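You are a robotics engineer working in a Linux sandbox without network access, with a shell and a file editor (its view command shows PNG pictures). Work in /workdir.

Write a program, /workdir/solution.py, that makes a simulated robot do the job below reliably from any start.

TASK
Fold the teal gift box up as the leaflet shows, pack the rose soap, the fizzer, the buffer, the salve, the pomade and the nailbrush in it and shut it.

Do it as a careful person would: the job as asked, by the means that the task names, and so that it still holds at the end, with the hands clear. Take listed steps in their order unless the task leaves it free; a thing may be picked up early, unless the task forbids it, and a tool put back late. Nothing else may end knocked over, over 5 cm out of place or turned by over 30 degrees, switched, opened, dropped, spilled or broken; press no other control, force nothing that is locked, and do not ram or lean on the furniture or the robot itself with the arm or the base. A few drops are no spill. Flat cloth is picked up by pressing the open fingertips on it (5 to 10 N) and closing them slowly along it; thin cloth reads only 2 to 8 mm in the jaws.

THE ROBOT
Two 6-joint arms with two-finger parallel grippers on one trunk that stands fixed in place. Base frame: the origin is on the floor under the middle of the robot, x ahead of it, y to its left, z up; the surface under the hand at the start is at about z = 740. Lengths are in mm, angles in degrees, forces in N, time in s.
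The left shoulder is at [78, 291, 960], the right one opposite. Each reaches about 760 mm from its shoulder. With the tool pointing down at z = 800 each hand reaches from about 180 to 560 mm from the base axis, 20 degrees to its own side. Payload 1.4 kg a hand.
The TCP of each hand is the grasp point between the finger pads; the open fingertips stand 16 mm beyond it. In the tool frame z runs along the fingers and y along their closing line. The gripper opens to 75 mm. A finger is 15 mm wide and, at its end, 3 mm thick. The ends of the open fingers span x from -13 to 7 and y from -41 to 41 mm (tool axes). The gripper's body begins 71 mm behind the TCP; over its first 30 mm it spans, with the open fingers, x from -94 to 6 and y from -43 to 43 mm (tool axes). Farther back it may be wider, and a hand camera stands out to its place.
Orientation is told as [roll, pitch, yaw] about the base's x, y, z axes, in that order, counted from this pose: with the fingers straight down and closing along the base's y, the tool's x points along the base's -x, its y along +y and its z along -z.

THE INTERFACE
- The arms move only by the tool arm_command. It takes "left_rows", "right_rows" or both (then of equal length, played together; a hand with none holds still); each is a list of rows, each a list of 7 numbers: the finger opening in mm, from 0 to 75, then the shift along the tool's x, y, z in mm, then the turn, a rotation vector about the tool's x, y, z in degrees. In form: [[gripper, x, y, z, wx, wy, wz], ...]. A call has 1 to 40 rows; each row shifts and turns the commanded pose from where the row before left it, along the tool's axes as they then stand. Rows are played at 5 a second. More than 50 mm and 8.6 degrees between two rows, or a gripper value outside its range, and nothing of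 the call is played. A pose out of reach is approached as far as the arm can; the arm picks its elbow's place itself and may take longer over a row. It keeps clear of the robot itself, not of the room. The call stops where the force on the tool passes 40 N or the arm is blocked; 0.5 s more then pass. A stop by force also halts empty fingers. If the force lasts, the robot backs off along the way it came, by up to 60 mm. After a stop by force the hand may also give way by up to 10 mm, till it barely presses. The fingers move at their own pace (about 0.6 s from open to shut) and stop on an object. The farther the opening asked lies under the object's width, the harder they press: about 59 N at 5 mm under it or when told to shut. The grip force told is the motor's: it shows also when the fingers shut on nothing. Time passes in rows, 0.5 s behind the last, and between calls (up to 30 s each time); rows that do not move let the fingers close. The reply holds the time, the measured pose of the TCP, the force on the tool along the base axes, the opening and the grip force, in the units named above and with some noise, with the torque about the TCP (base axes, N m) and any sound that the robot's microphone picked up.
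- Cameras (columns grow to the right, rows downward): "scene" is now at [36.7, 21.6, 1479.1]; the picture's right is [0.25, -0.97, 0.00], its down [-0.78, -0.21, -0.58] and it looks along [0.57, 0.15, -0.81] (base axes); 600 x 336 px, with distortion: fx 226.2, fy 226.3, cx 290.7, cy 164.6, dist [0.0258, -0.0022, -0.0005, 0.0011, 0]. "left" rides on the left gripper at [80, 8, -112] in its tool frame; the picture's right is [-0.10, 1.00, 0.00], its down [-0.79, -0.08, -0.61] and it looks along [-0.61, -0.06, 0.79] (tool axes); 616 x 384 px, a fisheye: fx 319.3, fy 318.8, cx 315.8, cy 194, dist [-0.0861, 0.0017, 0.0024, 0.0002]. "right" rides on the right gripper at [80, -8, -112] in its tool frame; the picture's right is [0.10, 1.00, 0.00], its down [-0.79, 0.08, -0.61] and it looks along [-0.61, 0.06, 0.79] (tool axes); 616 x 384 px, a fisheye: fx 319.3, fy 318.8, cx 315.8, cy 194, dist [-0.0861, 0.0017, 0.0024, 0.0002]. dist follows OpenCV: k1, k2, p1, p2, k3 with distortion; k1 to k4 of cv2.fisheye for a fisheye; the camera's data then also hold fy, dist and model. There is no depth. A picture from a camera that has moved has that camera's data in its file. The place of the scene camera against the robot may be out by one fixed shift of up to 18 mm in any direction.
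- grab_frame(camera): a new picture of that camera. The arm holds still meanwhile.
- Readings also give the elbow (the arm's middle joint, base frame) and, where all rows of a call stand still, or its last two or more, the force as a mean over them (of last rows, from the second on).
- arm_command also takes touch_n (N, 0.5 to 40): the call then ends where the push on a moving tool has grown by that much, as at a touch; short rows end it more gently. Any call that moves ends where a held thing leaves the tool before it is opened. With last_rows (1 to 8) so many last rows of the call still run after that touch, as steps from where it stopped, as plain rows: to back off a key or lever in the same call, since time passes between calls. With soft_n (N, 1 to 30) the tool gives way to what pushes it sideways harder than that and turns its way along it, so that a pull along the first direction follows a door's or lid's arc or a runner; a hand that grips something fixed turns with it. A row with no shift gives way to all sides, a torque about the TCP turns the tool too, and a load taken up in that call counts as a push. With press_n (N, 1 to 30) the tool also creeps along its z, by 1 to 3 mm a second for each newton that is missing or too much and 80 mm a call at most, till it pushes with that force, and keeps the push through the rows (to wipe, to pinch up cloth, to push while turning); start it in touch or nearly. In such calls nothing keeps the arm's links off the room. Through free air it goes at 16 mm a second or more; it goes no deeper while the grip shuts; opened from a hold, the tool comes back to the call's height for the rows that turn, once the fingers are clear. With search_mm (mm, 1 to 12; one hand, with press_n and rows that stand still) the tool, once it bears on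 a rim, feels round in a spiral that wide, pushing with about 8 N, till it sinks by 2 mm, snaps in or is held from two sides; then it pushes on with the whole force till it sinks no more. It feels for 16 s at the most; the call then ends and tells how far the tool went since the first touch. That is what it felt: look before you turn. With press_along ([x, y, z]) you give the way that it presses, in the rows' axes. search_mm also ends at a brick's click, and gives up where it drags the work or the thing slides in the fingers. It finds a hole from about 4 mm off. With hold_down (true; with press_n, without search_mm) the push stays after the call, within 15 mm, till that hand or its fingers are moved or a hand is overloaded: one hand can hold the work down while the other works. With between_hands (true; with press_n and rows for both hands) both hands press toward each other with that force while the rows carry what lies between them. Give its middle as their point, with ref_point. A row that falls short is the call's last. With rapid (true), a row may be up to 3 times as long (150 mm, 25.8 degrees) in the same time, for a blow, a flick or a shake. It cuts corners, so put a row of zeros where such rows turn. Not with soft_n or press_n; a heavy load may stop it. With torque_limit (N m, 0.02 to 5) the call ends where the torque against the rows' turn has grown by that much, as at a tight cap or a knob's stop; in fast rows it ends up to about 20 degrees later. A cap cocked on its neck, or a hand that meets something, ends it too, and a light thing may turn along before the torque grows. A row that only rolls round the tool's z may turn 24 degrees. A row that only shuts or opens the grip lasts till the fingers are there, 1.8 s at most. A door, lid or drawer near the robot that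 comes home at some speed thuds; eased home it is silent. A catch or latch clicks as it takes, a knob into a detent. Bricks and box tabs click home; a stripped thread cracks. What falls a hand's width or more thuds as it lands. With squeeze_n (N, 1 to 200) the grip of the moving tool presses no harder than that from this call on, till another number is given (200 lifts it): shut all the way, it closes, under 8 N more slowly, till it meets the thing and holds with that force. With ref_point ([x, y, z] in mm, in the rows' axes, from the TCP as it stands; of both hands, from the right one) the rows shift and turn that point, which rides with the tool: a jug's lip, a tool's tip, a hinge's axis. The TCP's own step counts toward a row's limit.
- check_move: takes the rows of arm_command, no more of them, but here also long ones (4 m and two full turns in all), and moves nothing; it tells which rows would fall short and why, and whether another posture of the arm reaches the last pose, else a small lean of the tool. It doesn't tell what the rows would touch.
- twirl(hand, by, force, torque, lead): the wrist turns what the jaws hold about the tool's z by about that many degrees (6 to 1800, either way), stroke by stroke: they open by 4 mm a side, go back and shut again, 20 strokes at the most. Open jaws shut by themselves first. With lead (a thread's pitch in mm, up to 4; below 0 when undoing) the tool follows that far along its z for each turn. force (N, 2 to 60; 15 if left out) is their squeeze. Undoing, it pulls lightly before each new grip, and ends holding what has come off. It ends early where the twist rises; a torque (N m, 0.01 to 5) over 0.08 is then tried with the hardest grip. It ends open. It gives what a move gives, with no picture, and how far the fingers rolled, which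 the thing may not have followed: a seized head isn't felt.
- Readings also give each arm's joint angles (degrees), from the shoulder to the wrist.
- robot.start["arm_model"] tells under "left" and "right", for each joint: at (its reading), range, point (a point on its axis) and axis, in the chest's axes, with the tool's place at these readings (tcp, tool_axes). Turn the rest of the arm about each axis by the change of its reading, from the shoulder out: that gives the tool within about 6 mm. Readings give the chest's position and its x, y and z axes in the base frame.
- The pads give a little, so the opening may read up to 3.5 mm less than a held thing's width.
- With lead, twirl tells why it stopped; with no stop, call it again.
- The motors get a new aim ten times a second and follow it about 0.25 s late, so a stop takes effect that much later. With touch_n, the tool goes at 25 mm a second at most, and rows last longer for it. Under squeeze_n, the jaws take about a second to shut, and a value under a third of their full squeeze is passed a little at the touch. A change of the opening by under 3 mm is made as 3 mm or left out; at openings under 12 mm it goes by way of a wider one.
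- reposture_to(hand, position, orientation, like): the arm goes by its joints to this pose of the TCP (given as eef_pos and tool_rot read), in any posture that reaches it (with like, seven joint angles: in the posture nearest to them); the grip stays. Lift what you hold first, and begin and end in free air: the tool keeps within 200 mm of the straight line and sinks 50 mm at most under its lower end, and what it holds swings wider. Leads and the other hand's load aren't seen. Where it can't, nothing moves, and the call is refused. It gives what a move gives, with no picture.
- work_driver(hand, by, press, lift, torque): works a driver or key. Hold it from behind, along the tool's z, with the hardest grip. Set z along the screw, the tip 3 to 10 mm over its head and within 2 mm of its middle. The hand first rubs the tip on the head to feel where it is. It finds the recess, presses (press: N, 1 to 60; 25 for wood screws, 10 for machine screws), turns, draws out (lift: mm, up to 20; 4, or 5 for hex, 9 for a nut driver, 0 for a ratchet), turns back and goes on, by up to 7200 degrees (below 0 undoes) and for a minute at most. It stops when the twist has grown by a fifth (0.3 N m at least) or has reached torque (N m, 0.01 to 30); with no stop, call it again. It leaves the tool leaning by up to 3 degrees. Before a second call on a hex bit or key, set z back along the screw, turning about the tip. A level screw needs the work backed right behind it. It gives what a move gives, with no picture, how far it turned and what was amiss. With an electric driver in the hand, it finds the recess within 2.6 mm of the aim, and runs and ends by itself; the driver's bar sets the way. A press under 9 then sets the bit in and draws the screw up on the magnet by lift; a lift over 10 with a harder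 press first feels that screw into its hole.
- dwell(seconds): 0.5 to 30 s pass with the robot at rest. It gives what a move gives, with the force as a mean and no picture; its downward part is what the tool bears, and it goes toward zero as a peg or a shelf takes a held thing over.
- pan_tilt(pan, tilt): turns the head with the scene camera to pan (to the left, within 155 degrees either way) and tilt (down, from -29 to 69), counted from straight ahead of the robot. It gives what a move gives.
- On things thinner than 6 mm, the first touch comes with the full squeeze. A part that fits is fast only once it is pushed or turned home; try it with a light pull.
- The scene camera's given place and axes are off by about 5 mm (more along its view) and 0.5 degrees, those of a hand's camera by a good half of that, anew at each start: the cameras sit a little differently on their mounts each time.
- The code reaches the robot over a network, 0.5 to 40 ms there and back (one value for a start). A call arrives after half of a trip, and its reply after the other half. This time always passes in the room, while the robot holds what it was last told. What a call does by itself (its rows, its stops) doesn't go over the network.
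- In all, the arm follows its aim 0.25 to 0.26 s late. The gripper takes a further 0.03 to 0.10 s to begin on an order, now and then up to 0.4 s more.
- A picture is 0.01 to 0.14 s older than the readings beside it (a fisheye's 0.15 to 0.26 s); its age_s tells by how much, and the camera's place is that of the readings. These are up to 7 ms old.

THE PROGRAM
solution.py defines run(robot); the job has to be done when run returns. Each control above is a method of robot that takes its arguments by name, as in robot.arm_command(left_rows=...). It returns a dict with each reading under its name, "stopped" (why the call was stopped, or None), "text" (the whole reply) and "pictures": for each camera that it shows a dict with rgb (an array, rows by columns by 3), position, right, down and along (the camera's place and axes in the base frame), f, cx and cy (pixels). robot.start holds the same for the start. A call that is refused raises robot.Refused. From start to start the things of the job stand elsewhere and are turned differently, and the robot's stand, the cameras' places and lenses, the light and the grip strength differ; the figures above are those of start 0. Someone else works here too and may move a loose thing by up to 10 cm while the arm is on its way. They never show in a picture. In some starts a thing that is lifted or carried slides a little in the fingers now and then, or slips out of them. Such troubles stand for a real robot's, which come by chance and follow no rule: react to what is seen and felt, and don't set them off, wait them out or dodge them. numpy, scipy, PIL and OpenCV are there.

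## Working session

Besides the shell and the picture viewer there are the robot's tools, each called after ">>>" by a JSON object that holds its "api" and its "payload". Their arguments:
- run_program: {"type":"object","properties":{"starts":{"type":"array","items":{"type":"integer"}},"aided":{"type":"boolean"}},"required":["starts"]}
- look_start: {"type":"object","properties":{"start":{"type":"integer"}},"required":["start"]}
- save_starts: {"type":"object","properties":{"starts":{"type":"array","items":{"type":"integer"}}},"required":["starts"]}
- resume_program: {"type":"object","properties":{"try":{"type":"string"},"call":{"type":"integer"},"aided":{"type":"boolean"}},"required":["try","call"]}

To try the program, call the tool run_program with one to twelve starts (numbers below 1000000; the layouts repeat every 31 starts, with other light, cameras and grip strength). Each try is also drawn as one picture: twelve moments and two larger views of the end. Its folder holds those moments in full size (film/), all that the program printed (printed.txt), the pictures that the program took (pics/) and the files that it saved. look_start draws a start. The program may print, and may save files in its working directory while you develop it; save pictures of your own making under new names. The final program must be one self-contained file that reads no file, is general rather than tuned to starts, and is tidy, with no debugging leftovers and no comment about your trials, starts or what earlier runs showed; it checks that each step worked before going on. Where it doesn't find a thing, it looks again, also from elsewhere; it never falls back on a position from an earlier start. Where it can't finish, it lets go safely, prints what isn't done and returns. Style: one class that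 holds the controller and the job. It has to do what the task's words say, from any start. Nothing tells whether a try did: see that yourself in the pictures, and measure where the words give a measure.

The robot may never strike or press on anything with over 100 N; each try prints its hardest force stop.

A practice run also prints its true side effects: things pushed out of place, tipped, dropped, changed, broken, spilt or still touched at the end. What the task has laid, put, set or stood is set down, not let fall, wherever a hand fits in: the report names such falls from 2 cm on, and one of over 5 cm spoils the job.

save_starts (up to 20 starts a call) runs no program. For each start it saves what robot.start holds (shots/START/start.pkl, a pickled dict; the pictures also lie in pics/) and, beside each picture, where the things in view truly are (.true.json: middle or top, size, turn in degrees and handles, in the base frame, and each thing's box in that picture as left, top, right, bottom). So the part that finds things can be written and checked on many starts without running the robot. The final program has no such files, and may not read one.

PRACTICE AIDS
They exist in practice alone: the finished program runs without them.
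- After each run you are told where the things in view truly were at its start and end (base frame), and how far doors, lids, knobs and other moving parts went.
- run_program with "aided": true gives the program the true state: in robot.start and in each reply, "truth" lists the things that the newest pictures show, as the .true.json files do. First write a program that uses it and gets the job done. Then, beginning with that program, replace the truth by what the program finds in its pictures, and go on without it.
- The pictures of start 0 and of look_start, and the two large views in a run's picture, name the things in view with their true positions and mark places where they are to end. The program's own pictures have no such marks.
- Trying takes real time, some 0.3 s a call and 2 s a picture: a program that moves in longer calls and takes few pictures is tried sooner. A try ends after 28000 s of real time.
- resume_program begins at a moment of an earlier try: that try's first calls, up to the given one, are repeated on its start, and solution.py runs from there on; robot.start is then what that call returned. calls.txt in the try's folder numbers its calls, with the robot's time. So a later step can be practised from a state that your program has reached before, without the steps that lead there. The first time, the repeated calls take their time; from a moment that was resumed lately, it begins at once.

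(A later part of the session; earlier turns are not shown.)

View /workdir/v/a.png

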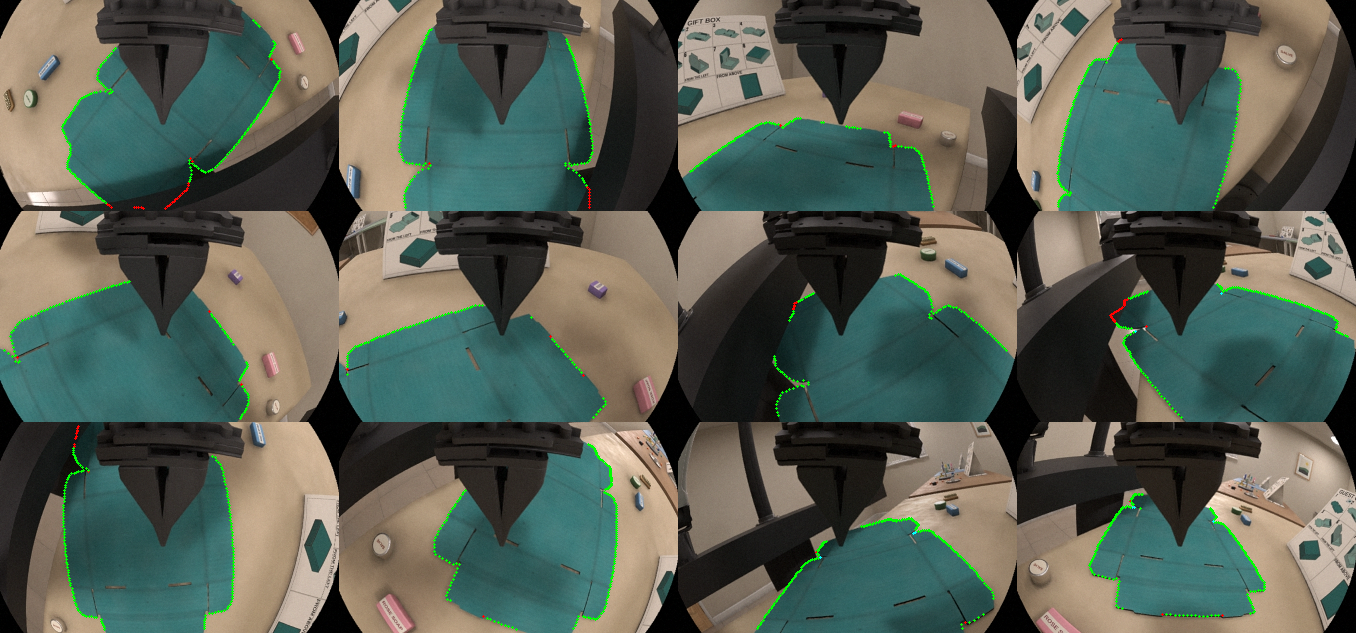

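```bash
cd /workdir && ls && wc -l src/*.py
```

```text
build.py
cal31.pkl
calb0.pkl
calb13.pkl
calb31.pkl
calb4.pkl
dev
e1.py
e2.py
e3_rise.py
e4.py
e5.py
ev.py
evc.py
fl.py
flatfit.py
fo.py
items_data.py
last.sh
lib.py
log.pkl
mk.sh
mock.py
mont.py
pics
rc.py
replay.py
runs
shots
solution.py
src
start0
sv.py
t1.py
t10.py
t11.py
t2.py
t2b.py
t3.py
t3b.py
t4.py
t5.py
t6.py
t7.py
t8.py
t9.py
tr.py
v
vl.py
  449 src/a_head.py
   96 src/a_items.py
  255 src/b_motion.py
  179 src/c_sight.py
  237 src/d_fold.py
  245 src/e_tray.py
   67 src/z_dev.py
 1528 total
```

```bash
cd /workdir && cat src/a_head.py
```

```text
"""Fold the teal mailer box, pack the six toiletries in it and shut it.

Lengths are in mm, angles in degrees, forces in N.  The box frame has its origin under
the middle of the box's floor, x away from the robot, y toward the lid and z up.
"""
import re
from functools import partial
from itertools import product
from types import SimpleNamespace

import cv2
import numpy as np
from scipy.optimize import least_squares
from scipy.spatial.transform import Rotation

EX, EY, EZ = np.eye(3)
TABLE = 740.0
DECK_X, DECK_Z = 180.0, 893.0  # front edge of the robot's deck
SIDE = {"left": 1.0, "right": -1.0}
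OTHER = {"left": "right", "right": "left"}

TIP = np.array([0.0, 0.0, 16.0])  # between the fingertips, in tool axes
JOINT_LOW = np.array([-148.0, -88.0, 18.0, -88.0, 2.0, -118.0])
JOINT_HIGH = np.array([148.0, 118.0, 150.0, 88.0, 178.0, 118.0])
JOINT_FRICTION = np.array([0.28, 0.72, 0.55, 0.42, 0.40, 0.45])  # lag it causes
JOINT_STIFFNESS = np.array([80.0, 80.0, 80.0, 10.0, 10.0, 10.0])  # N m / rad
JOINT_GIVE = np.array([0.02, 0.02, 0.03, 0.55, 0.6, 0.6])  # degrees / N m, unseen by the motors
# Arm calibration: joint offsets, base shift, base tilt, sag, camera turn, camera shift.
CAL_MEAN = np.r_[np.zeros(9), 0.0, -1.3, 0.06, 0.05, 0.4, 0.7, np.zeros(6)]
CAL_SPREAD = np.r_[[3.0] * 6, [15.0] * 3, 0.7, 0.7, 0.05, 0.1, 0.3, 0.5, [0.4] * 3, [4.0] * 3]

# An item's slot is its place in the box, ahead and to the left of the middle.  Its look is how
# it shows against the table from afar: lightness, red less green, blue less green, and strength.
ITEM_FIELDS = "name", "length", "width", "height", "round", "slot", "look"
ITEMS = [
    ("rose soap", 52, 34, 20, False, (0, -29), (0.19, 0.13, 0.21, 0.30)),
    ("fizzer", 36, 36, 20, False, (54, -35), (0.12, -0.02, 0.36, 0.32)),
    ("salve", 36, 36, 18, True, (-54, -35), (0.25, -0.05, 0.11, 0.23)),
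    ("pomade", 42, 42, 19, True, (0, 33), (0.16, -0.15, 0.07, 0.30)),
    ("buffer", 56, 24, 20, False, (55, 28), (0.02, -0.19, 0.28, 0.31)),
    ("nailbrush", 60, 28, 13, False, (-55, 27), (-0.34, 0.03, -0.06, 0.17)),
]
LOOK_SPREAD = np.array([0.08, 0.025, 0.03, 0.04])
MAP = np.dstack(np.mgrid[150:900:2.5, -720:720:2.5])  # x and y of the table map's cells

DARK = 22.0  # colours cannot be told below this brightness
CARD = 3.0
LOW = 34.0  # a panel raised by less than this does not slide up a finger
ABOVE = 0.0, 75.0, 65.0, 45.0  # roll, opening, height and offset of a pinch held over its crease


def unit(v):
    v = np.asarray(v, float)
    return v / np.linalg.norm(v, axis=-1, keepdims=True)


def cos(a):
    return np.cos(np.radians(a))


def sin(a):
    return np.sin(np.radians(a))


def turn(vector):
    """Matrix of a rotation vector."""
    return cv2.Rodrigues(np.radians(np.asarray(vector, float)))[0]


def turn_vector(matrix):
    return Rotation.from_matrix(matrix).as_rotvec(degrees=True)


def tool_axes(along, camera_side):
    """Tool orientation from the way the fingers point and the side its camera is on."""
    z = unit(along)
    x = unit(camera_side - np.dot(camera_side, z) * z)
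    return np.column_stack([x, np.cross(z, x), z])


def frame(axes, origin):
    T = np.eye(4)
    T[:3, :3], T[:3, 3] = axes, origin
    return T


def place(T, points):
    return np.asarray(points, float) @ T[:3, :3].T + T[:3, 3]


def inverse_kinematics(hand, p, R):
    """Joint angles of the nominal arm for a TCP pose, None if it is too far."""
    s, x, z = SIDE[hand], R[:, 0], R[:, 2]
    wrist = p - 166.2 * z - 44.0 * x - [60.0, 300.0 * s, 960.0]
    azimuth = np.arctan2(wrist[1], wrist[0])
    out = np.array([np.cos(azimuth), np.sin(azimuth), 0.0])
    across = np.array([-out[1], out[0], 0.0])
    pitch = np.arctan2(z @ out, z[2]) % (2 * np.pi)
    r = wrist @ out - 73.9 * np.sin(pitch) - 20.0
    h = wrist[2] - 73.9 * np.cos(pitch)
    bend = (r * r + h * h - 264.0**2 - 252.2**2) / (2 * 264.0 * 252.2)
    if abs(bend) > 1:
        return None
    elbow = np.arccos(bend)
    q2 = np.arctan2(r, h) - np.arctan2(252.2 * np.sin(elbow), 264.0 + 252.2 * bend)
    q3 = elbow + np.radians(13.76)
    lean = np.arcsin(np.clip(z @ across, -1, 1))
    link = out * np.sin(pitch) + EZ * np.cos(pitch)
    x0 = out * np.cos(pitch) - EZ * np.sin(pitch)
    y0 = across * np.cos(lean) - link * np.sin(lean)
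    roll = np.arctan2(x @ y0, x @ x0)
    return np.degrees([-s * azimuth, q2, q3, pitch - q2 - q3, np.pi / 2 + s * lean, -s * roll])


def forward_kinematics(hand, q):
    """TCP, tool axes, joint places and joint axes of the nominal arm."""
    s = SIDE[hand]
    out = np.array([cos(q[0]), -s * sin(q[0]), 0.0])
    across = np.array([-out[1], out[0], 0.0])
    pitch = q[1] + q[2] + q[3]
    upper, fore, link, x0 = (
        out * sin(a) + EZ * cos(a) for a in (q[1], q[1] + q[2] - 13.76, pitch, pitch + 90)
    )
    foot = np.array([60.0, 300.0 * s, 960.0])
    places = np.cumsum([foot, 20.0 * out, 264.0 * upper, 252.2 * fore, 73.9 * link, 0 * out], 0)
    lean = s * (q[4] - 90)
    z = link * cos(lean) + across * sin(lean)
    y0 = across * cos(lean) - link * sin(lean)
    x, y = x0 * cos(q[5]) - s * y0 * sin(q[5]), y0 * cos(q[5]) + s * x0 * sin(q[5])
    axes = np.array([-s * EZ, across, across, across, -s * x0, -s * z])
    return places[4] + 166.2 * z + 44.0 * x, np.column_stack([x, y, z]), places, axes


def joint_errors(hand, q, cal):
    """True minus read joint angles: fixed offsets and the sag under the arm's weight."""
    _, R, places, axes = forward_kinematics(hand, q)
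    middles = np.vstack([(places[1:4] + places[2:5]) / 2, places[4] + R @ [10.0, 0.0, 62.0]])
    weights = np.array([1.3, 0.9, 0.45, 1.15]) * 9.81e-3
    errors = cal[:6].copy()
    for j in range(1, 5):
        lever = weights[j - 1 :] @ (middles[j - 1 :] - places[j])
        errors[j] += cal[10 + j] * (lever[0] * axes[j, 1] - lever[1] * axes[j, 0])
    return errors


def true_pose(hand, q, cal):
    """Calibrated TCP, tool axes and joint places for joint readings."""
    p, R, places, _ = forward_kinematics(hand, q + joint_errors(hand, q, cal))
    tilt = turn([cal[9], cal[10], 0.0])
    T = frame(tilt, places[0] + cal[6:9] - tilt @ places[0])
    return place(T, p), tilt @ R, place(T, places)


def true_joints(hand, p, R, cal):
    """Joint readings that put the real TCP at a pose, None if it is too far."""
    tilt = turn([cal[9], cal[10], 0.0])
    foot = np.array([60.0, 300.0 * SIDE[hand], 960.0])
    q = inverse_kinematics(hand, tilt.T @ (p - foot - cal[6:9]) + foot, tilt.T @ R)
    return None if q is None else q - joint_errors(hand, q - cal[:6], cal)


def joint_margin(q):
    return -99.0 if q is None else min((q - JOINT_LOW).min(), (JOINT_HIGH - q).min())


def arm_spheres(hand, q, cal, opening):
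    """Rows of x, y, z, radius that cover fingers, gripper, camera and arm."""
    s = SIDE[hand]
    spheres = []
    for back in (3, 10, 18, 27, 38, 52, 70):
        radius = 2.5 + 0.15 * back
        for x in np.linspace(9 - radius, radius - 5 - 0.69 * back, 2 if back < 15 else 4):
            y = opening / 2 + radius - 1
            spheres += [(x, y, 16 - back, radius), (x, -y, 16 - back, radius)]
    spheres += [(x, y, -86, 17) for x in (-79, -56, -32, -9) for y in (-28, 0, 28)]
    spheres += [(-44, 0, z, 32) for z in (-112, -138, -164)]
    spheres += [(x, 8 * s, -127, 9) for x in range(0, 72, 12)] + [(88, 8 * s, -122, 22)]
    spheres = np.array(spheres, float)
    p, R, places = true_pose(hand, q, cal)
    spheres[:, :3] = spheres[:, :3] @ R.T + p
    motor = s * forward_kinematics(hand, q)[3][4]
    links = [(*(places[4] + 50 * motor), 33), (*((places[3] + places[4]) / 2 + 30 * motor), 30)]
    links += [(*c, 40) for c in np.linspace(places[3], places[2], 8)]
    links += [(*c, 50) for c in np.linspace(places[2], places[1], 6)]
    return np.vstack([spheres, links])


def make_panels():
    """The flat blank: each panel's parent, crease, outward direction, length and outline."""

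    def mirrored(points):
        return [(-x, y) for x, y in points[::-1]]

    def panel(parent, crease, outward, outline):
        outline = np.array(outline, float)
        return SimpleNamespace(
            parent=parent,
            crease=np.array([*crease, CARD / 2]),
            outward=np.array([*outward, 0.0]),
            length=((outline - crease) @ outward).max(),
            outline=outline,
        )

    middle = {
        "floor": (None, 0.0, 1, [(96.5, -81.6), (96.5, 81.6)]),
        "front wall": ("floor", -81.6, -1, [(96.5, -130.7), (96.5, -81.6)]),
        "rim": ("front wall", -130.7, -1, [(94, -137.3), (94, -130.7)]),
        "inner wall": ("rim", -137.3, -1, [(91, -183.3), (94, -137.3)]),
        "back wall": ("floor", 81.6, 1, [(95.5, 81.6), (95.5, 130.6)]),
        "lid": ("back wall", 130.6, 1, [(92, 130.6), (92, 283.7)]),
        "flap": ("lid", 283.7, 1, [(87, 283.7), (75, 324.7)]),
    }
    panels = {
        name: panel(parent, (0, y), (0, way), half + mirrored(half))
        for name, (parent, y, way, half) in middle.items()
    }
    wall = [(96.5, -78), (145.6, -78), (145.6, 78), (96.5, 78)]
    front_ear = [(99, -78), (99, -137.5), (133, -137.5), (144, -119), (144, -78)]
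    back_ear = [(99, 78), (144, 78), (144, 117), (133, 134.5), (99, 134.5)]
    wing = [(92, 137.5), (100, 139.5), (108, 144), (117.5, 154.5), (133, 181), (133, 261)]
    for side, s, shape in (("near", -1, mirrored), ("far", 1, list)):
        name = side + " wall"
        panels[name] = panel("floor", (96.5 * s, 0), (s, 0), shape(wall))
        panels[side + " front ear"] = panel(name, (121 * s, -78), (0, -1), shape(front_ear))
        panels[side + " back ear"] = panel(name, (121 * s, 78), (0, 1), shape(back_ear))
        panels[side + " wing"] = panel("lid", (92 * s, 221), (s, 0), shape(wing + [(92, 276.5)]))
    return panels


PANELS = make_panels()
CREASES = list(PANELS)[1:]
TRAY = ["front wall", "rim", "inner wall", "near wall", "far wall"]
TRAY += ["near front ear", "far front ear"]  # the panels that the tabs lock square


def panel_frames(box, angles):
    """For each panel the transform from the flat blank to where it is folded to."""
    frames = {"floor": box}
    for name in CREASES:
        panel = PANELS[name]
        R = turn(angles[name] * np.array([panel.outward[1], -panel.outward[0], 0.0]))
        frames[name] = frames[panel.parent] @ frame(R, panel.crease - R @ panel.crease)
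    return frames


def make_edges():
    """Points and outward normals along every panel's outline, and the panels' face planes."""
    points, normals, owners, planes = [], [], [], []
    carried = np.zeros((len(PANELS), len(CREASES)))
    for index, (name, panel) in enumerate(PANELS.items()):
        faces = [(0, 0, -1, 0)]
        for a, b in zip(panel.outline, np.roll(panel.outline, -1, 0)):
            length = np.linalg.norm(b - a)
            normal = np.array([b[1] - a[1], a[0] - b[0]]) / length
            faces.append((*normal, 0, -normal @ a))
            for t in np.linspace(3, length - 3, max(1, int(length / 5))):
                x, y = a + (b - a) * t / length
                on_tab = y < -183 and 42 < abs(x) < 80
                if not on_tab:
                    points.append((x, y, CARD / 2))
                    normals.append((*normal, 0))
                    owners.append(index)
        planes.append(faces + [(0, 0, 1, -CARD)] * (9 - len(faces)))
        while name != "floor":
            carried[index, CREASES.index(name)] = 1
            name = PANELS[name].parent
    points, normals, planes = np.array(points), np.array(normals), np.array(planes, float)
    beyond = planes[..., :3] @ (points + 0.5 * normals).T + planes[..., 3:]
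    return SimpleNamespace(
        points=points,
        normals=normals,
        owners=np.array(owners),
        creased=(beyond < 0).all(1).any(0),
        planes=planes,
        carried=carried,
    )


EDGES = make_edges()


def cast(eye, rays, frames):
    """Distance along each ray to each of the panels in frames, infinite for a miss."""
    planes = np.array(
        [EDGES.planes[list(PANELS).index(n)] @ np.linalg.inv(T) for n, T in frames.items()]
    )
    slope = planes[..., :3] @ rays.T
    t = -(planes @ [*eye, 1.0])[..., None] / (slope + 1e-12)
    enter = np.where(slope < 0, t, 0.0).max(1)
    leave = np.where(slope >= 0, t, np.inf).min(1)
    return np.where(enter < leave, enter, np.inf)


def project(view, points):
    """Pixels of points of the room."""
    X = (np.asarray(points, float) - view.eye) @ view.axes
    k = view.distortion
    if view.fisheye:
        r = np.hypot(X[..., 0], X[..., 1]) + 1e-9
        t = np.minimum(np.arctan2(r, X[..., 2]), 1.5)
        flat = X[..., :2] * (t * np.polyval([*k[3::-1], 1], t * t) / r)[..., None]
    else:
        x, y = (X[..., i] / np.maximum(X[..., 2], 1) for i in (0, 1))
        r2 = np.minimum(x * x + y * y, 4)
        gain = np.polyval([k[4], k[1], k[0], 1], r2) + 2 * (k[2] * y + k[3] * x)
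        flat = np.stack([x * gain + k[3] * r2, y * gain + k[2] * r2], -1)
    return flat * view.focal + view.centre


def sight_lines(view, pixels):
    """Unit rays through pixels, in the room's axes."""
    pixels = np.asarray(pixels, float).reshape(-1, 1, 2)
    K = np.diag([*view.focal, 1.0])
    K[:2, 2] = view.centre
    if view.fisheye:
        flat = cv2.fisheye.undistortPoints(pixels, K, view.distortion[:4])
    else:
        flat = cv2.undistortPoints(pixels, K, view.distortion)
    return unit(np.column_stack([flat[:, 0], np.ones(len(flat))])) @ view.axes.T


def at_height(view, rays, z):
    return view.eye + rays * ((z - view.eye[2]) / np.minimum(rays[:, 2], -1e-3))[:, None]


def sample(image, pixels):
    pixels = pixels.astype(np.float32)
    return cv2.remap(image, pixels[..., 0], pixels[..., 1], cv2.INTER_LINEAR, None, 1)


def unhidden(view, rays):
    """Which rays lie in the picture and pass clear of the robot's arms and deck."""
    pixels = project(view, view.eye + 100 * rays)
    inside = ((pixels > 5) & (pixels < np.array(view.rgb.shape[1::-1]) - 6)).all(1)
    offsets = view.arms[:, :3] - view.eye
    distances = np.linalg.norm(offsets, axis=1)
    outside = distances > view.arms[:, 3] + 15
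    widths = (view.arms[outside, 3] + 2) / distances[outside] + 0.01
    hidden = (rays @ unit(offsets[outside]).T > np.sqrt(1 - widths**2)).any(1)
    if not view.fisheye:
        hidden |= at_height(view, rays, DECK_Z)[:, 0] < DECK_X
    return inside & ~hidden & (rays @ view.axes[:, 2] > 0.5)


def outline(view, frames):
    """The points where teal should be seen to end, at the background or at a dark cut edge.

    Gives the points, the directions away from the teal, the panels they move with and
    whether the end is a clear one rather than a thin line between two teal faces.
    """
    T = np.array(list(frames.values()))[EDGES.owners]
    middle = np.einsum("nij,nj->ni", T[:, :3, :3], EDGES.points) + T[:, :3, 3]
    shown = unhidden(view, unit(middle - view.eye))
    T, middle, owners = T[shown], middle[shown], EDGES.owners[shown]
    side = np.einsum("nij,nj->ni", T[:, :3, :3], EDGES.normals[shown])
    rays, distances = unit(middle - view.eye), np.linalg.norm(middle - view.eye, axis=1)
    facing = (rays * T[:, :3, 2]).sum(1)
    face = -T[:, :3, 2] * np.sign(facing)[:, None] * CARD / 2
    away = unit(np.cross(np.cross(side, face), rays) + 1e-9)
    away *= np.sign((away * (side - face * ((rays * side).sum(1) < 0)[:, None])).sum(1))[:, None]
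    cut = np.maximum(-2 * (away * face).sum(1), 0) / distances
    inside, *behind = (
        cast(view.eye, unit(middle + face - view.eye) + away * gap[:, None], frames).min(0)
        for gap in (0 * cut - 0.022, cut + 0.003, cut + 0.014)
    )
    seen, wide = np.min(behind, 0) > distances + 10, cut * view.focal[0] > 3.5
    lit = sample(view.rgb, project(view, middle + face - 2 * away)[None])[0].max(1) > DARK
    shaded = (face[:, 2] < 0.1) & (not view.fisheye)
    creased, alone = EDGES.creased[shown], np.isinf(behind).all(0)
    first = seen & lit & ~shaded & np.isfinite(inside) & (alone | ~creased)
    second = seen & (wide | shaded) & np.isfinite(behind).all(0) & ~creased
    face[creased & (cut > 0)] *= -1
    return (
        np.vstack([(middle + face)[first], (middle - face)[second]]),
        np.vstack([away[first], -away[second]]),
        np.r_[owners[first], owners[second]],
        np.r_[(wide | alone)[first], second[second]],
    )


def find_edges(view, points, away, free, reach):
    """Look across each expected edge for the real one.  Gives its pixel and if it was found."""
    pixels = project(view, points)
    across = unit(project(view, points + away) - pixels)
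    steps = np.arange(-reach - 3, reach + 3.1, 0.5)
    lines = pixels[:, None] + across[:, None] * steps[:, None]
    tint, teal = sample(view.rgb, lines) @ [-1.0, 0.5, 0.5], sample(view.teal, lines) > 0.5
    drop = tint[:, 4:-8] - tint[:, 8:-4]
    drop = np.where(free[:, None], drop, abs(drop))
    peak = (drop >= np.roll(drop, 1, 1)) & (drop >= np.roll(drop, -1, 1))
    contrast = np.minimum(drop / (abs(tint[:, :-12]) + 10), 0.6)
    ends = teal[:, :-12] & ~(teal[:, 12:] & free[:, None])
    score = contrast * (ends & peak & (contrast > 0.2))
    best = (score / (1 + (steps[6:-6] / reach) ** 2)).argmax(1)
    rows = np.arange(len(best))
    near = tint[rows[:, None], best[:, None] + np.arange(13)]
    slope = np.diff(near, axis=1) * (near[:, 8] - near[:, 4])[:, None]
    slope = np.maximum(slope - 0.4 * slope.max(1)[:, None], 0) + 1e-9
    offset = steps[best] + slope @ (np.arange(12) * 0.5 + 0.25) / slope.sum(1)
    return pixels + across * offset[:, None], score[rows, best] > 0


def fit_box(view, box, angles, pivot, spread, reaches):
    """Fit the box's pose and crease angles to its edges in one picture.

    spread is how far the guess may be out: three shifts, three turns about pivot, then the
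    creases.  reaches are the search distances in pixels, from coarse to fine.
    """
    change = np.zeros(len(spread))
    fit = SimpleNamespace()
    for reach in (*reaches, None):
        R = turn(change[3:6])
        fit.box = frame(R, pivot + change[:3] - R @ pivot) @ box
        fit.angles = {n: angles[n] + d for n, d in zip(CREASES, change[6:])}
        if reach is None:
            return fit
        frames = panel_frames(fit.box, fit.angles)
        points, away, owners, free = outline(view, frames)
        fit.quality = fit.support = 0.0
        if free.sum() < 25:
            return fit
        pixels, found = find_edges(view, points, away, free, reach)
        found &= free | (reach <= 4)
        if found.sum() < 20:
            return fit
        expected = free.sum()
        points, away, owners, free = points[found], away[found], owners[found], free[found]
        error = (sight_lines(view, pixels[found]) - unit(points - view.eye)) * away
        error = error.sum(1) * view.focal[0]
        gain = away * (view.focal[0] / np.linalg.norm(points - view.eye, axis=1))[:, None]
        J = [*gain.T, *np.radians(np.cross(points - pivot, gain)).T]
        for name, carried in zip(CREASES, EDGES.carried[owners].T):
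            T = frames[name]
            arm = points - place(T, PANELS[name].crease)
            axis = np.cross(T[:3, :3] @ PANELS[name].outward, T[:3, 2])
            J.append(np.radians(np.cross(arm, gain) @ axis) * carried)
        J = np.array(J).T
        step = np.zeros(len(spread))
        for scale in reach * np.array([1.0, 0.5, 0.25, 0.25]):
            weight = np.where(free, 1.0, 0.3) / (1 + ((error - J @ step) / scale) ** 2) ** 2
            fit.information = J.T @ (J * weight[:, None]) * (3 / reach)
            total = fit.information + np.diag(spread**-2.0)
            pull = J.T @ (weight * error) * (3 / reach) - change / spread**2
            step = np.linalg.solve(total, pull)
        change += step
        fit.quality = (free & (abs(error - J @ step) < 1.5)).sum() / expected
        fit.support = (fit.quality - 0.4) * expected
```

```bash
cd /workdir && cat src/a_items.py src/b_motion.py
```

```text
def top_view(view, cells, z):
    """A picture as a map of the plane at height z; rows run along x, columns along y.

    Gives the logarithm of the colours, where the map is teal, and where it is in sight.
    """
    points = np.dstack([cells, np.full(cells.shape[:2], z)])
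    pixels = project(view, points)
    seen = np.array([unhidden(view, row) for row in unit(points - view.eye)])
    return np.log(sample(view.rgb, pixels) + 8), sample(view.teal, pixels) > 0.5, seen


def disc(width):
    return cv2.getStructuringElement(cv2.MORPH_ELLIPSE, (width | 1, width | 1))


def grown(mask, by):
    return cv2.dilate(np.uint8(mask), disc(2 * by)) > 0


def wide_parts(mask, width):
    return cv2.morphologyEx(np.uint8(mask), cv2.MORPH_OPEN, disc(width)) > 0


def blurred(image, width):
    return cv2.GaussianBlur(np.float32(image), (0, 0), width)


def survey(view):
    """The table's front edge, the leaflet's stand, and the small things that stand out."""
    colour, teal, seen = top_view(view, MAP, TABLE)
    soft = blurred(colour, 1.6)
    hue = soft - soft.mean(2, keepdims=True)
    smooth = np.linalg.norm(np.gradient(soft, axis=(0, 1)), axis=(0, 3)) < 0.035
    middle = (abs(MAP - [470, 0]) < [110, 520]).all(2) & seen & ~teal
    plain = seen & smooth & (np.linalg.norm(hue - np.median(hue[middle], 0), axis=2) < 0.07)
    count, labels = cv2.connectedComponents(np.uint8(wide_parts(plain, 7)), connectivity=4)
    bare = (np.bincount(labels[middle], minlength=count)[labels] > 500) & (labels > 0)
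    if not bare.any():
        raise RuntimeError("the table cannot be made out")
    hull = cv2.convexHull(cv2.findNonZero(np.uint8(bare)))
    top = cv2.fillConvexPoly(np.zeros(bare.shape, np.uint8), hull, 1) > 0
    box = grown(grown(wide_parts(teal, 13), 12) & teal, 3)
    stand = grown(wide_parts(top & seen & ~bare & ~grown(wide_parts(teal, 41), 25), 37), 1)
    known = grown(top, 4) & seen & ~box & ~stand
    ground = blurred(colour * bare[..., None], 10) / (blurred(bare, 10)[..., None] + 1e-9)
    contrast = np.where(known[..., None], np.exp(colour - ground) - 1, 0)
    detail = abs(colour - blurred(colour, 2)).mean(2) * known
    strength = blurred(np.minimum(3 * contrast.std(2) + detail, 0.35), 5)
    peaks = (strength == cv2.dilate(strength, disc(21))) & (strength > 0.07)
    r, g, b = blurred(contrast, 3.6)[peaks].T
    rays = unit(np.column_stack([MAP[peaks], np.full(len(r), TABLE)]) - view.eye)
    return SimpleNamespace(
        edge=np.median(MAP[top.argmax(0), 0, 0][top.any(0)]) - 8,
        stand=MAP[stand & ~np.roll(stand, 1, 0) & (MAP[..., 0] > 520)],
        spots=at_height(view, rays, TABLE + 11)[:, :2],
        looks=np.column_stack([(r + g + b) / 3, r - g, b - g, strength[peaks]]),
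    )


def item_outline(item, yaw):
    """Corners of an item's footprint about its middle."""
    if item.round:
        angles = np.arange(0, 360, 15)
        return np.column_stack([cos(angles), sin(angles)]) * item.width / 2
    corners = np.array([(1, 1), (-1, 1), (-1, -1), (1, -1)]) * [item.length, item.width] / 2
    return corners @ turn(yaw * EZ)[:2, :2].T


def fit_item(view, item, spot):
    """Match an item's silhouette near a spot.  Gives how well it stands out, its place and yaw."""

    def filled(points):
        hull = cv2.convexHull(np.int32((points[:, ::-1] + 60) * 16))
        return cv2.fillConvexPoly(np.zeros((121, 121), np.float32), hull, 1, shift=4)

    for reach in (32, 5):
        cells = spot + np.dstack(np.mgrid[-90:91, -90:91])
        colour, teal, seen = top_view(view, cells, TABLE + item.height)
        known = seen & ~grown(teal, 3)
        ground = np.median(colour[known | (known.mean() < 0.4)], 0)
        hue = (blurred(colour, 1) - ground).std(2)
        detail = blurred(abs(blurred(colour, 0.7) - blurred(colour, 2.5)).mean(2), 1.5)
        strength = np.float32(np.minimum(10 * hue + 5 * detail, 1) * known)
        down = item.height / (view.eye[2] - TABLE)
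        matches = []
        for yaw in range(0, 1 if item.round else 180, 4):
            corners = item_outline(item, yaw)
            body = filled(np.vstack([corners, corners + (view.eye[:2] - spot - corners) * down]))
            inner, ring = body + filled(corners), grown(body, 6) - body
            score = cv2.filter2D(strength, -1, inner / inner.sum() - ring / ring.sum())
            score[abs(cells - spot).max(2) > reach] = -1
            matches.append((score.max(), cells.reshape(-1, 2)[score.argmax()], yaw))
        score, spot, yaw = max(matches, key=lambda match: match[0])
    return score, spot, yaw

class BoxPacker:
    """The two-arm controller and the job.  A step that cannot be done raises RuntimeError."""

    def __init__(self, robot):
        self.robot = robot
        self.reading = robot.start
        self.arms = {}
        for hand in SIDE:
            self.arms[hand] = SimpleNamespace(cal=CAL_MEAN.copy(), opening=75.0, box=None)
            self.resync(hand)
        self.head = np.eye(4)  # correction of the scene camera's given place
        self.box = np.eye(4)  # mirrored when the lid lies to the robot's right
        self.angles = dict.fromkeys(CREASES, 0.0)
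        self.clicks = 0
        self.locked = {}  # angles that the tabs have fixed
        self.front_hand, self.lid_hand = "right", "left"
        self.set_share = 0.68  # share of a fold beyond its elastic range that the card keeps

    # ------------------------------------------------------------------ motion

    def joints(self, hand):
        """Joint readings, made finer by the tool's pose, less what a push bends the arm by."""
        angles = Rotation.from_euler("xyz", self.reading[hand + "_tool_rot"], degrees=True)
        R = angles.as_matrix() @ np.diag([-1.0, 1.0, -1.0])
        fine = inverse_kinematics(hand, np.array(self.reading[hand + "_eef_pos"]), R)
        read = np.delete(self.reading[hand + "_joint angles"], 2)
        read = read if fine is None else np.clip(fine, read - 0.05, read + 0.05)
        return read - self.arms[hand].bend

    def opening(self, hand):
        return self.reading[hand + "_opening"]

    def resync(self, hand):
        """Take the measured pose as the commanded one."""
        arm = self.arms[hand]
        arm.bend, arm.doubtful = np.zeros(6), True
        arm.goal = self.joints(hand)
        arm.command = forward_kinematics(hand, arm.goal)[:2]
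        arm.lead, arm.push, arm.point, arm.queue = np.zeros(6), np.zeros(3), TIP, []

    def feel_command(self, hand):
        """After a stop, find the exact command again: moving joints trail it by their friction."""
        arm = self.arms[hand]
        if arm.doubtful:
            arm.doubtful = False
            trails, goal = [], arm.goal
            for way in (1, -1):
                self.add_goal(hand, goal + (way + 1) * JOINT_FRICTION * [1, -1, 1, -1, 1, 1])
                self.play()
                trails.append(inverse_kinematics(hand, *arm.command) - self.joints(hand))
            q = inverse_kinematics(hand, *arm.command) - np.mean(trails, 0)
            arm.command = forward_kinematics(hand, q)[:2]

    def pose(self, hand, point=TIP, q=None):
        """Where a point of the tool is, and the tool's axes."""
        p, R, _ = true_pose(hand, self.joints(hand) if q is None else q, self.arms[hand].cal)
        return p + R @ point, R

    def solve(self, hand, p, R, point=TIP):
        return true_joints(hand, p - R @ point, R, self.arms[hand].cal)

    def spheres(self, hand, q=None):
        q = self.joints(hand) if q is None else q
        return arm_spheres(hand, q, self.arms[hand].cal, self.opening(hand))

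    def force(self, hand):
        """The push at the tool's working point, from how far each joint trails its command."""
        arm = self.arms[hand]
        q = self.joints(hand) + arm.bend
        p, R, places, axes = forward_kinematics(hand, q)
        levers = np.cross(axes, p + R @ arm.point - places) / 1000
        lag = np.degrees(levers) / (JOINT_STIFFNESS * JOINT_FRICTION)[:, None]
        return np.linalg.pinv(lag) @ ((inverse_kinematics(hand, *arm.command) - q) / JOINT_FRICTION)

    def add_row(self, hand):
        """Queue the command that holds the goal against friction and gives the wanted push."""
        arm = self.arms[hand]
        p, R, places, axes = forward_kinematics(hand, arm.goal)
        torque = np.cross(axes, p + R @ arm.point - places) @ arm.push / 1000
        arm.bend = torque * JOINT_GIVE
        q = arm.goal + arm.lead + arm.bend + np.degrees(torque / JOINT_STIFFNESS)
        p, R = forward_kinematics(hand, np.clip(q, JOINT_LOW, JOINT_HIGH))[:2]
        arm.queue.append((arm.opening, p, R))

    def add_goal(self, hand, q):
        arm = self.arms[hand]
        step = q - arm.goal
        limit = np.maximum(JOINT_FRICTION, abs(arm.lead) - 0.1 * abs(step))
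        arm.lead = np.clip(arm.lead + 3 * step, -limit, limit)
        arm.goal = q
        self.add_row(hand)

    def add_line(self, hand, p=None, R=None, point=None, opening=None, push=None, step=15.0):
        """Queue a straight move of a point of the tool; what is not given stays as it is."""
        arm = self.arms[hand]
        arm.point = arm.point if point is None else point
        arm.opening = arm.opening if opening is None else float(np.clip(opening, 0, 75))
        p0, R0 = self.pose(hand, arm.point, arm.goal)
        push0 = arm.push
        shift = np.zeros(3) if p is None else p - p0
        twist = np.zeros(3) if R is None else turn_vector(R0.T @ R)
        more = np.zeros(3) if push is None else push - push0
        rows = [shift / step, twist / min(4, step / 2), more / min(4, step / 2)]
        count = int(np.linalg.norm(rows, axis=1).max()) + 1
        for t in np.arange(1, count + 1) / count:
            q = self.solve(hand, p0 + shift * t, R0 @ turn(twist * t), arm.point)
            if joint_margin(q) < -5:
                self.play()
                raise RuntimeError(f"the {hand} hand cannot reach")
            arm.push = push0 + more * t
            self.add_goal(hand, q)

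    def next_rows(self, hand):
        """The rows that lead through as many of the queued poses as one call takes."""
        arm, rows = self.arms[hand], []
        while len(rows) < min(40, len(arm.queue)):
            (p, R), (opening, p1, R1) = arm.command, arm.queue[len(rows)]
            shift, twist = R.T @ (p1 - p), turn_vector(R.T @ R1)
            parts = max(1, np.linalg.norm(shift) / 48, np.linalg.norm(twist) / 8.4)
            arm.command = p + R @ shift / parts, R @ turn(twist / parts)
            if parts > 1:
                arm.queue.insert(len(rows), (opening, *arm.command))
            rows.append(np.r_[opening, shift / parts, twist / parts].tolist())
        return rows

    def play(self, **options):
        """Send the queued moves of both arms, and check that they were carried out."""
        while any(arm.queue for arm in self.arms.values()):
            rows = {hand: self.next_rows(hand) for hand in SIDE if self.arms[hand].queue}
            done = max(map(len, rows.values()))
            for hand, own in rows.items():
                own += [[own[-1][0]] + [0.0] * 6] * (done - len(own))
            named = {hand + "_rows": own for hand, own in rows.items()}
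            self.reading = self.robot.arm_command(**named, **options)
            stopped, text = self.reading["stopped"], self.reading["text"]
            self.clicks += text.count("click")
            emptied = re.search(r"stopped in row (\d+).*left the tool", text)
            if emptied:
                done = int(emptied[1]) - 1
            elif stopped or "short by" in text:
                for hand in SIDE if stopped else rows:
                    self.resync(hand)
                raise RuntimeError(stopped or "an arm fell short of its way")
            for hand, arm in self.arms.items():
                arm.queue = arm.queue[done:]
                if emptied:
                    arm.command = forward_kinematics(hand, self.joints(hand) + arm.bend)[:2]
                    arm.doubtful = True
                    self.add_row(hand)

    def grip(self, hand, opening, squeeze=15.0):
        self.arms[hand].opening = float(np.clip(opening, 0, 75))
        self.add_row(hand)
        self.play(squeeze_n=squeeze)

    def move(self, hand, *where, squeeze=None, **how):
        self.add_line(hand, *where, **how)
        self.play(**({"squeeze_n": squeeze} if squeeze else {}))

    def wait(self, seconds=0.5):
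        self.reading = self.robot.dwell(seconds=seconds)
        self.clicks += self.reading["text"].count("click")

    def settle(self, hand, tolerance=1.2):
        """Take out what friction has left between the goal and the arm."""
        arm = self.arms[hand]
        for _ in range(3):
            miss = self.pose(hand)[0] - self.pose(hand, q=arm.goal)[0]
            if np.linalg.norm(miss) < tolerance:
                break
            error = arm.goal - self.joints(hand)
            way = np.sign(error)
            lead = way * np.clip(way * arm.lead + abs(error), 0.7 * JOINT_FRICTION, 3.0)
            arm.lead = np.where(abs(error) < 0.07, arm.lead, lead)
            self.add_row(hand)
            self.play()

    def insist(self, hand, limit, tolerance=2.5):
        """Push harder, up to a limit, until the tool is at its goal.  Tells if it got there."""
        arm = self.arms[hand]
        for last in (False, False, False, False, True):
            miss = self.pose(hand, arm.point, arm.goal)[0] - self.pose(hand, arm.point)[0]
            if last or np.linalg.norm(miss) < tolerance:
                return np.linalg.norm(miss) < tolerance
            p, R, places, axes = forward_kinematics(hand, arm.goal)
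            levers = np.cross(axes, p + R @ arm.point - places)
            push = arm.push + np.linalg.solve(levers.T / JOINT_STIFFNESS @ levers, 1000 * miss)
            self.move(hand, push=push * min(1.0, limit / np.linalg.norm(push)), step=3.0)

    def headroom(self, hand, q, height):
        """How far the hand is above a height over the table, and above the robot's deck."""
        spheres = self.spheres(hand, q)[:-12]
        floor = np.where(spheres[:, 0] - spheres[:, 3] < DECK_X, DECK_Z + 22, TABLE + height)
        return (spheres[:, 2] - spheres[:, 3] - floor).min()

    def add_swing(self, hand, goal, height=60.0, opening=None):
        """Queue a move by the joints, arched so that the hand keeps its height."""
        if joint_margin(goal) < 0:
            raise RuntimeError(f"the {hand} hand cannot reach")
        arm = self.arms[hand]
        arm.opening = arm.opening if opening is None else opening
        start = arm.goal
        count = int(abs((goal - start) / [3.0, 3.0, 4.0, 5.0, 5.0, 6.0]).max() * 1.3) + 2
        for t in np.arange(1, count) / count:
            q = start + (goal - start) * (t - 0.06 * sin(360 * t))
            for _ in range(int(2.5 * count * min(t, 1 - t))):
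                if self.headroom(hand, q, height) > 0:
                    break
                q[1] -= 1.0
            self.add_goal(hand, q)
        self.add_goal(hand, goal)

    def park(self, *hands):
        for hand in hands:
            self.add_swing(hand, np.array([-45.0, 5.0, 92.0, 75.0, 90.0, 0.0]), 100.0)
        self.play()
        for hand in hands:
            self.feel_command(hand)

    def box_pose(self, box, at, along, side, offset=np.zeros(3)):
        """Room pose for a pose in the box frame; offset leads from the tip to the point meant."""
        B = box[:3, :3]
        R = tool_axes(B @ along, B @ side)
        return place(box, at), R, TIP + R.T @ B @ offset

    def add_reach(self, hand, *pose, push=None, **how):
        """Queue a straight move in the box frame, as this hand last saw the box."""
        box = self.arms[hand].box
        push = None if push is None else box[:3, :3] @ push
        self.add_line(hand, *self.box_pose(box, *pose), push=push, **how)

    def reach(self, hand, *pose, squeeze=None, **how):
        self.add_reach(hand, *pose, **how)
        self.play(**({"squeeze_n": squeeze} if squeeze else {}))

    def hover(self, hand, *pose, height=60.0, opening=None):
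        self.arms[hand].box = self.box
        self.add_swing(hand, self.solve(hand, *self.box_pose(self.box, *pose)), height, opening)
        self.play()

    def margin(self, hand, *pose):
        return joint_margin(self.solve(hand, *self.box_pose(self.box, *pose)))

    def in_box(self, hand):
        """Where the tool's working point is in the box frame."""
        arm = self.arms[hand]
        return place(np.linalg.inv(arm.box), self.pose(hand, arm.point)[0])

    def lift(self, hand, height=75.0):
        """Stop pressing and go straight up."""
        arm = self.arms[hand]
        self.add_line(hand, push=np.zeros(3))
        p = self.pose(hand, arm.point, arm.goal)[0]
        self.move(hand, np.r_[p[:2], max(p[2], TABLE + height)], step=12.0)
```

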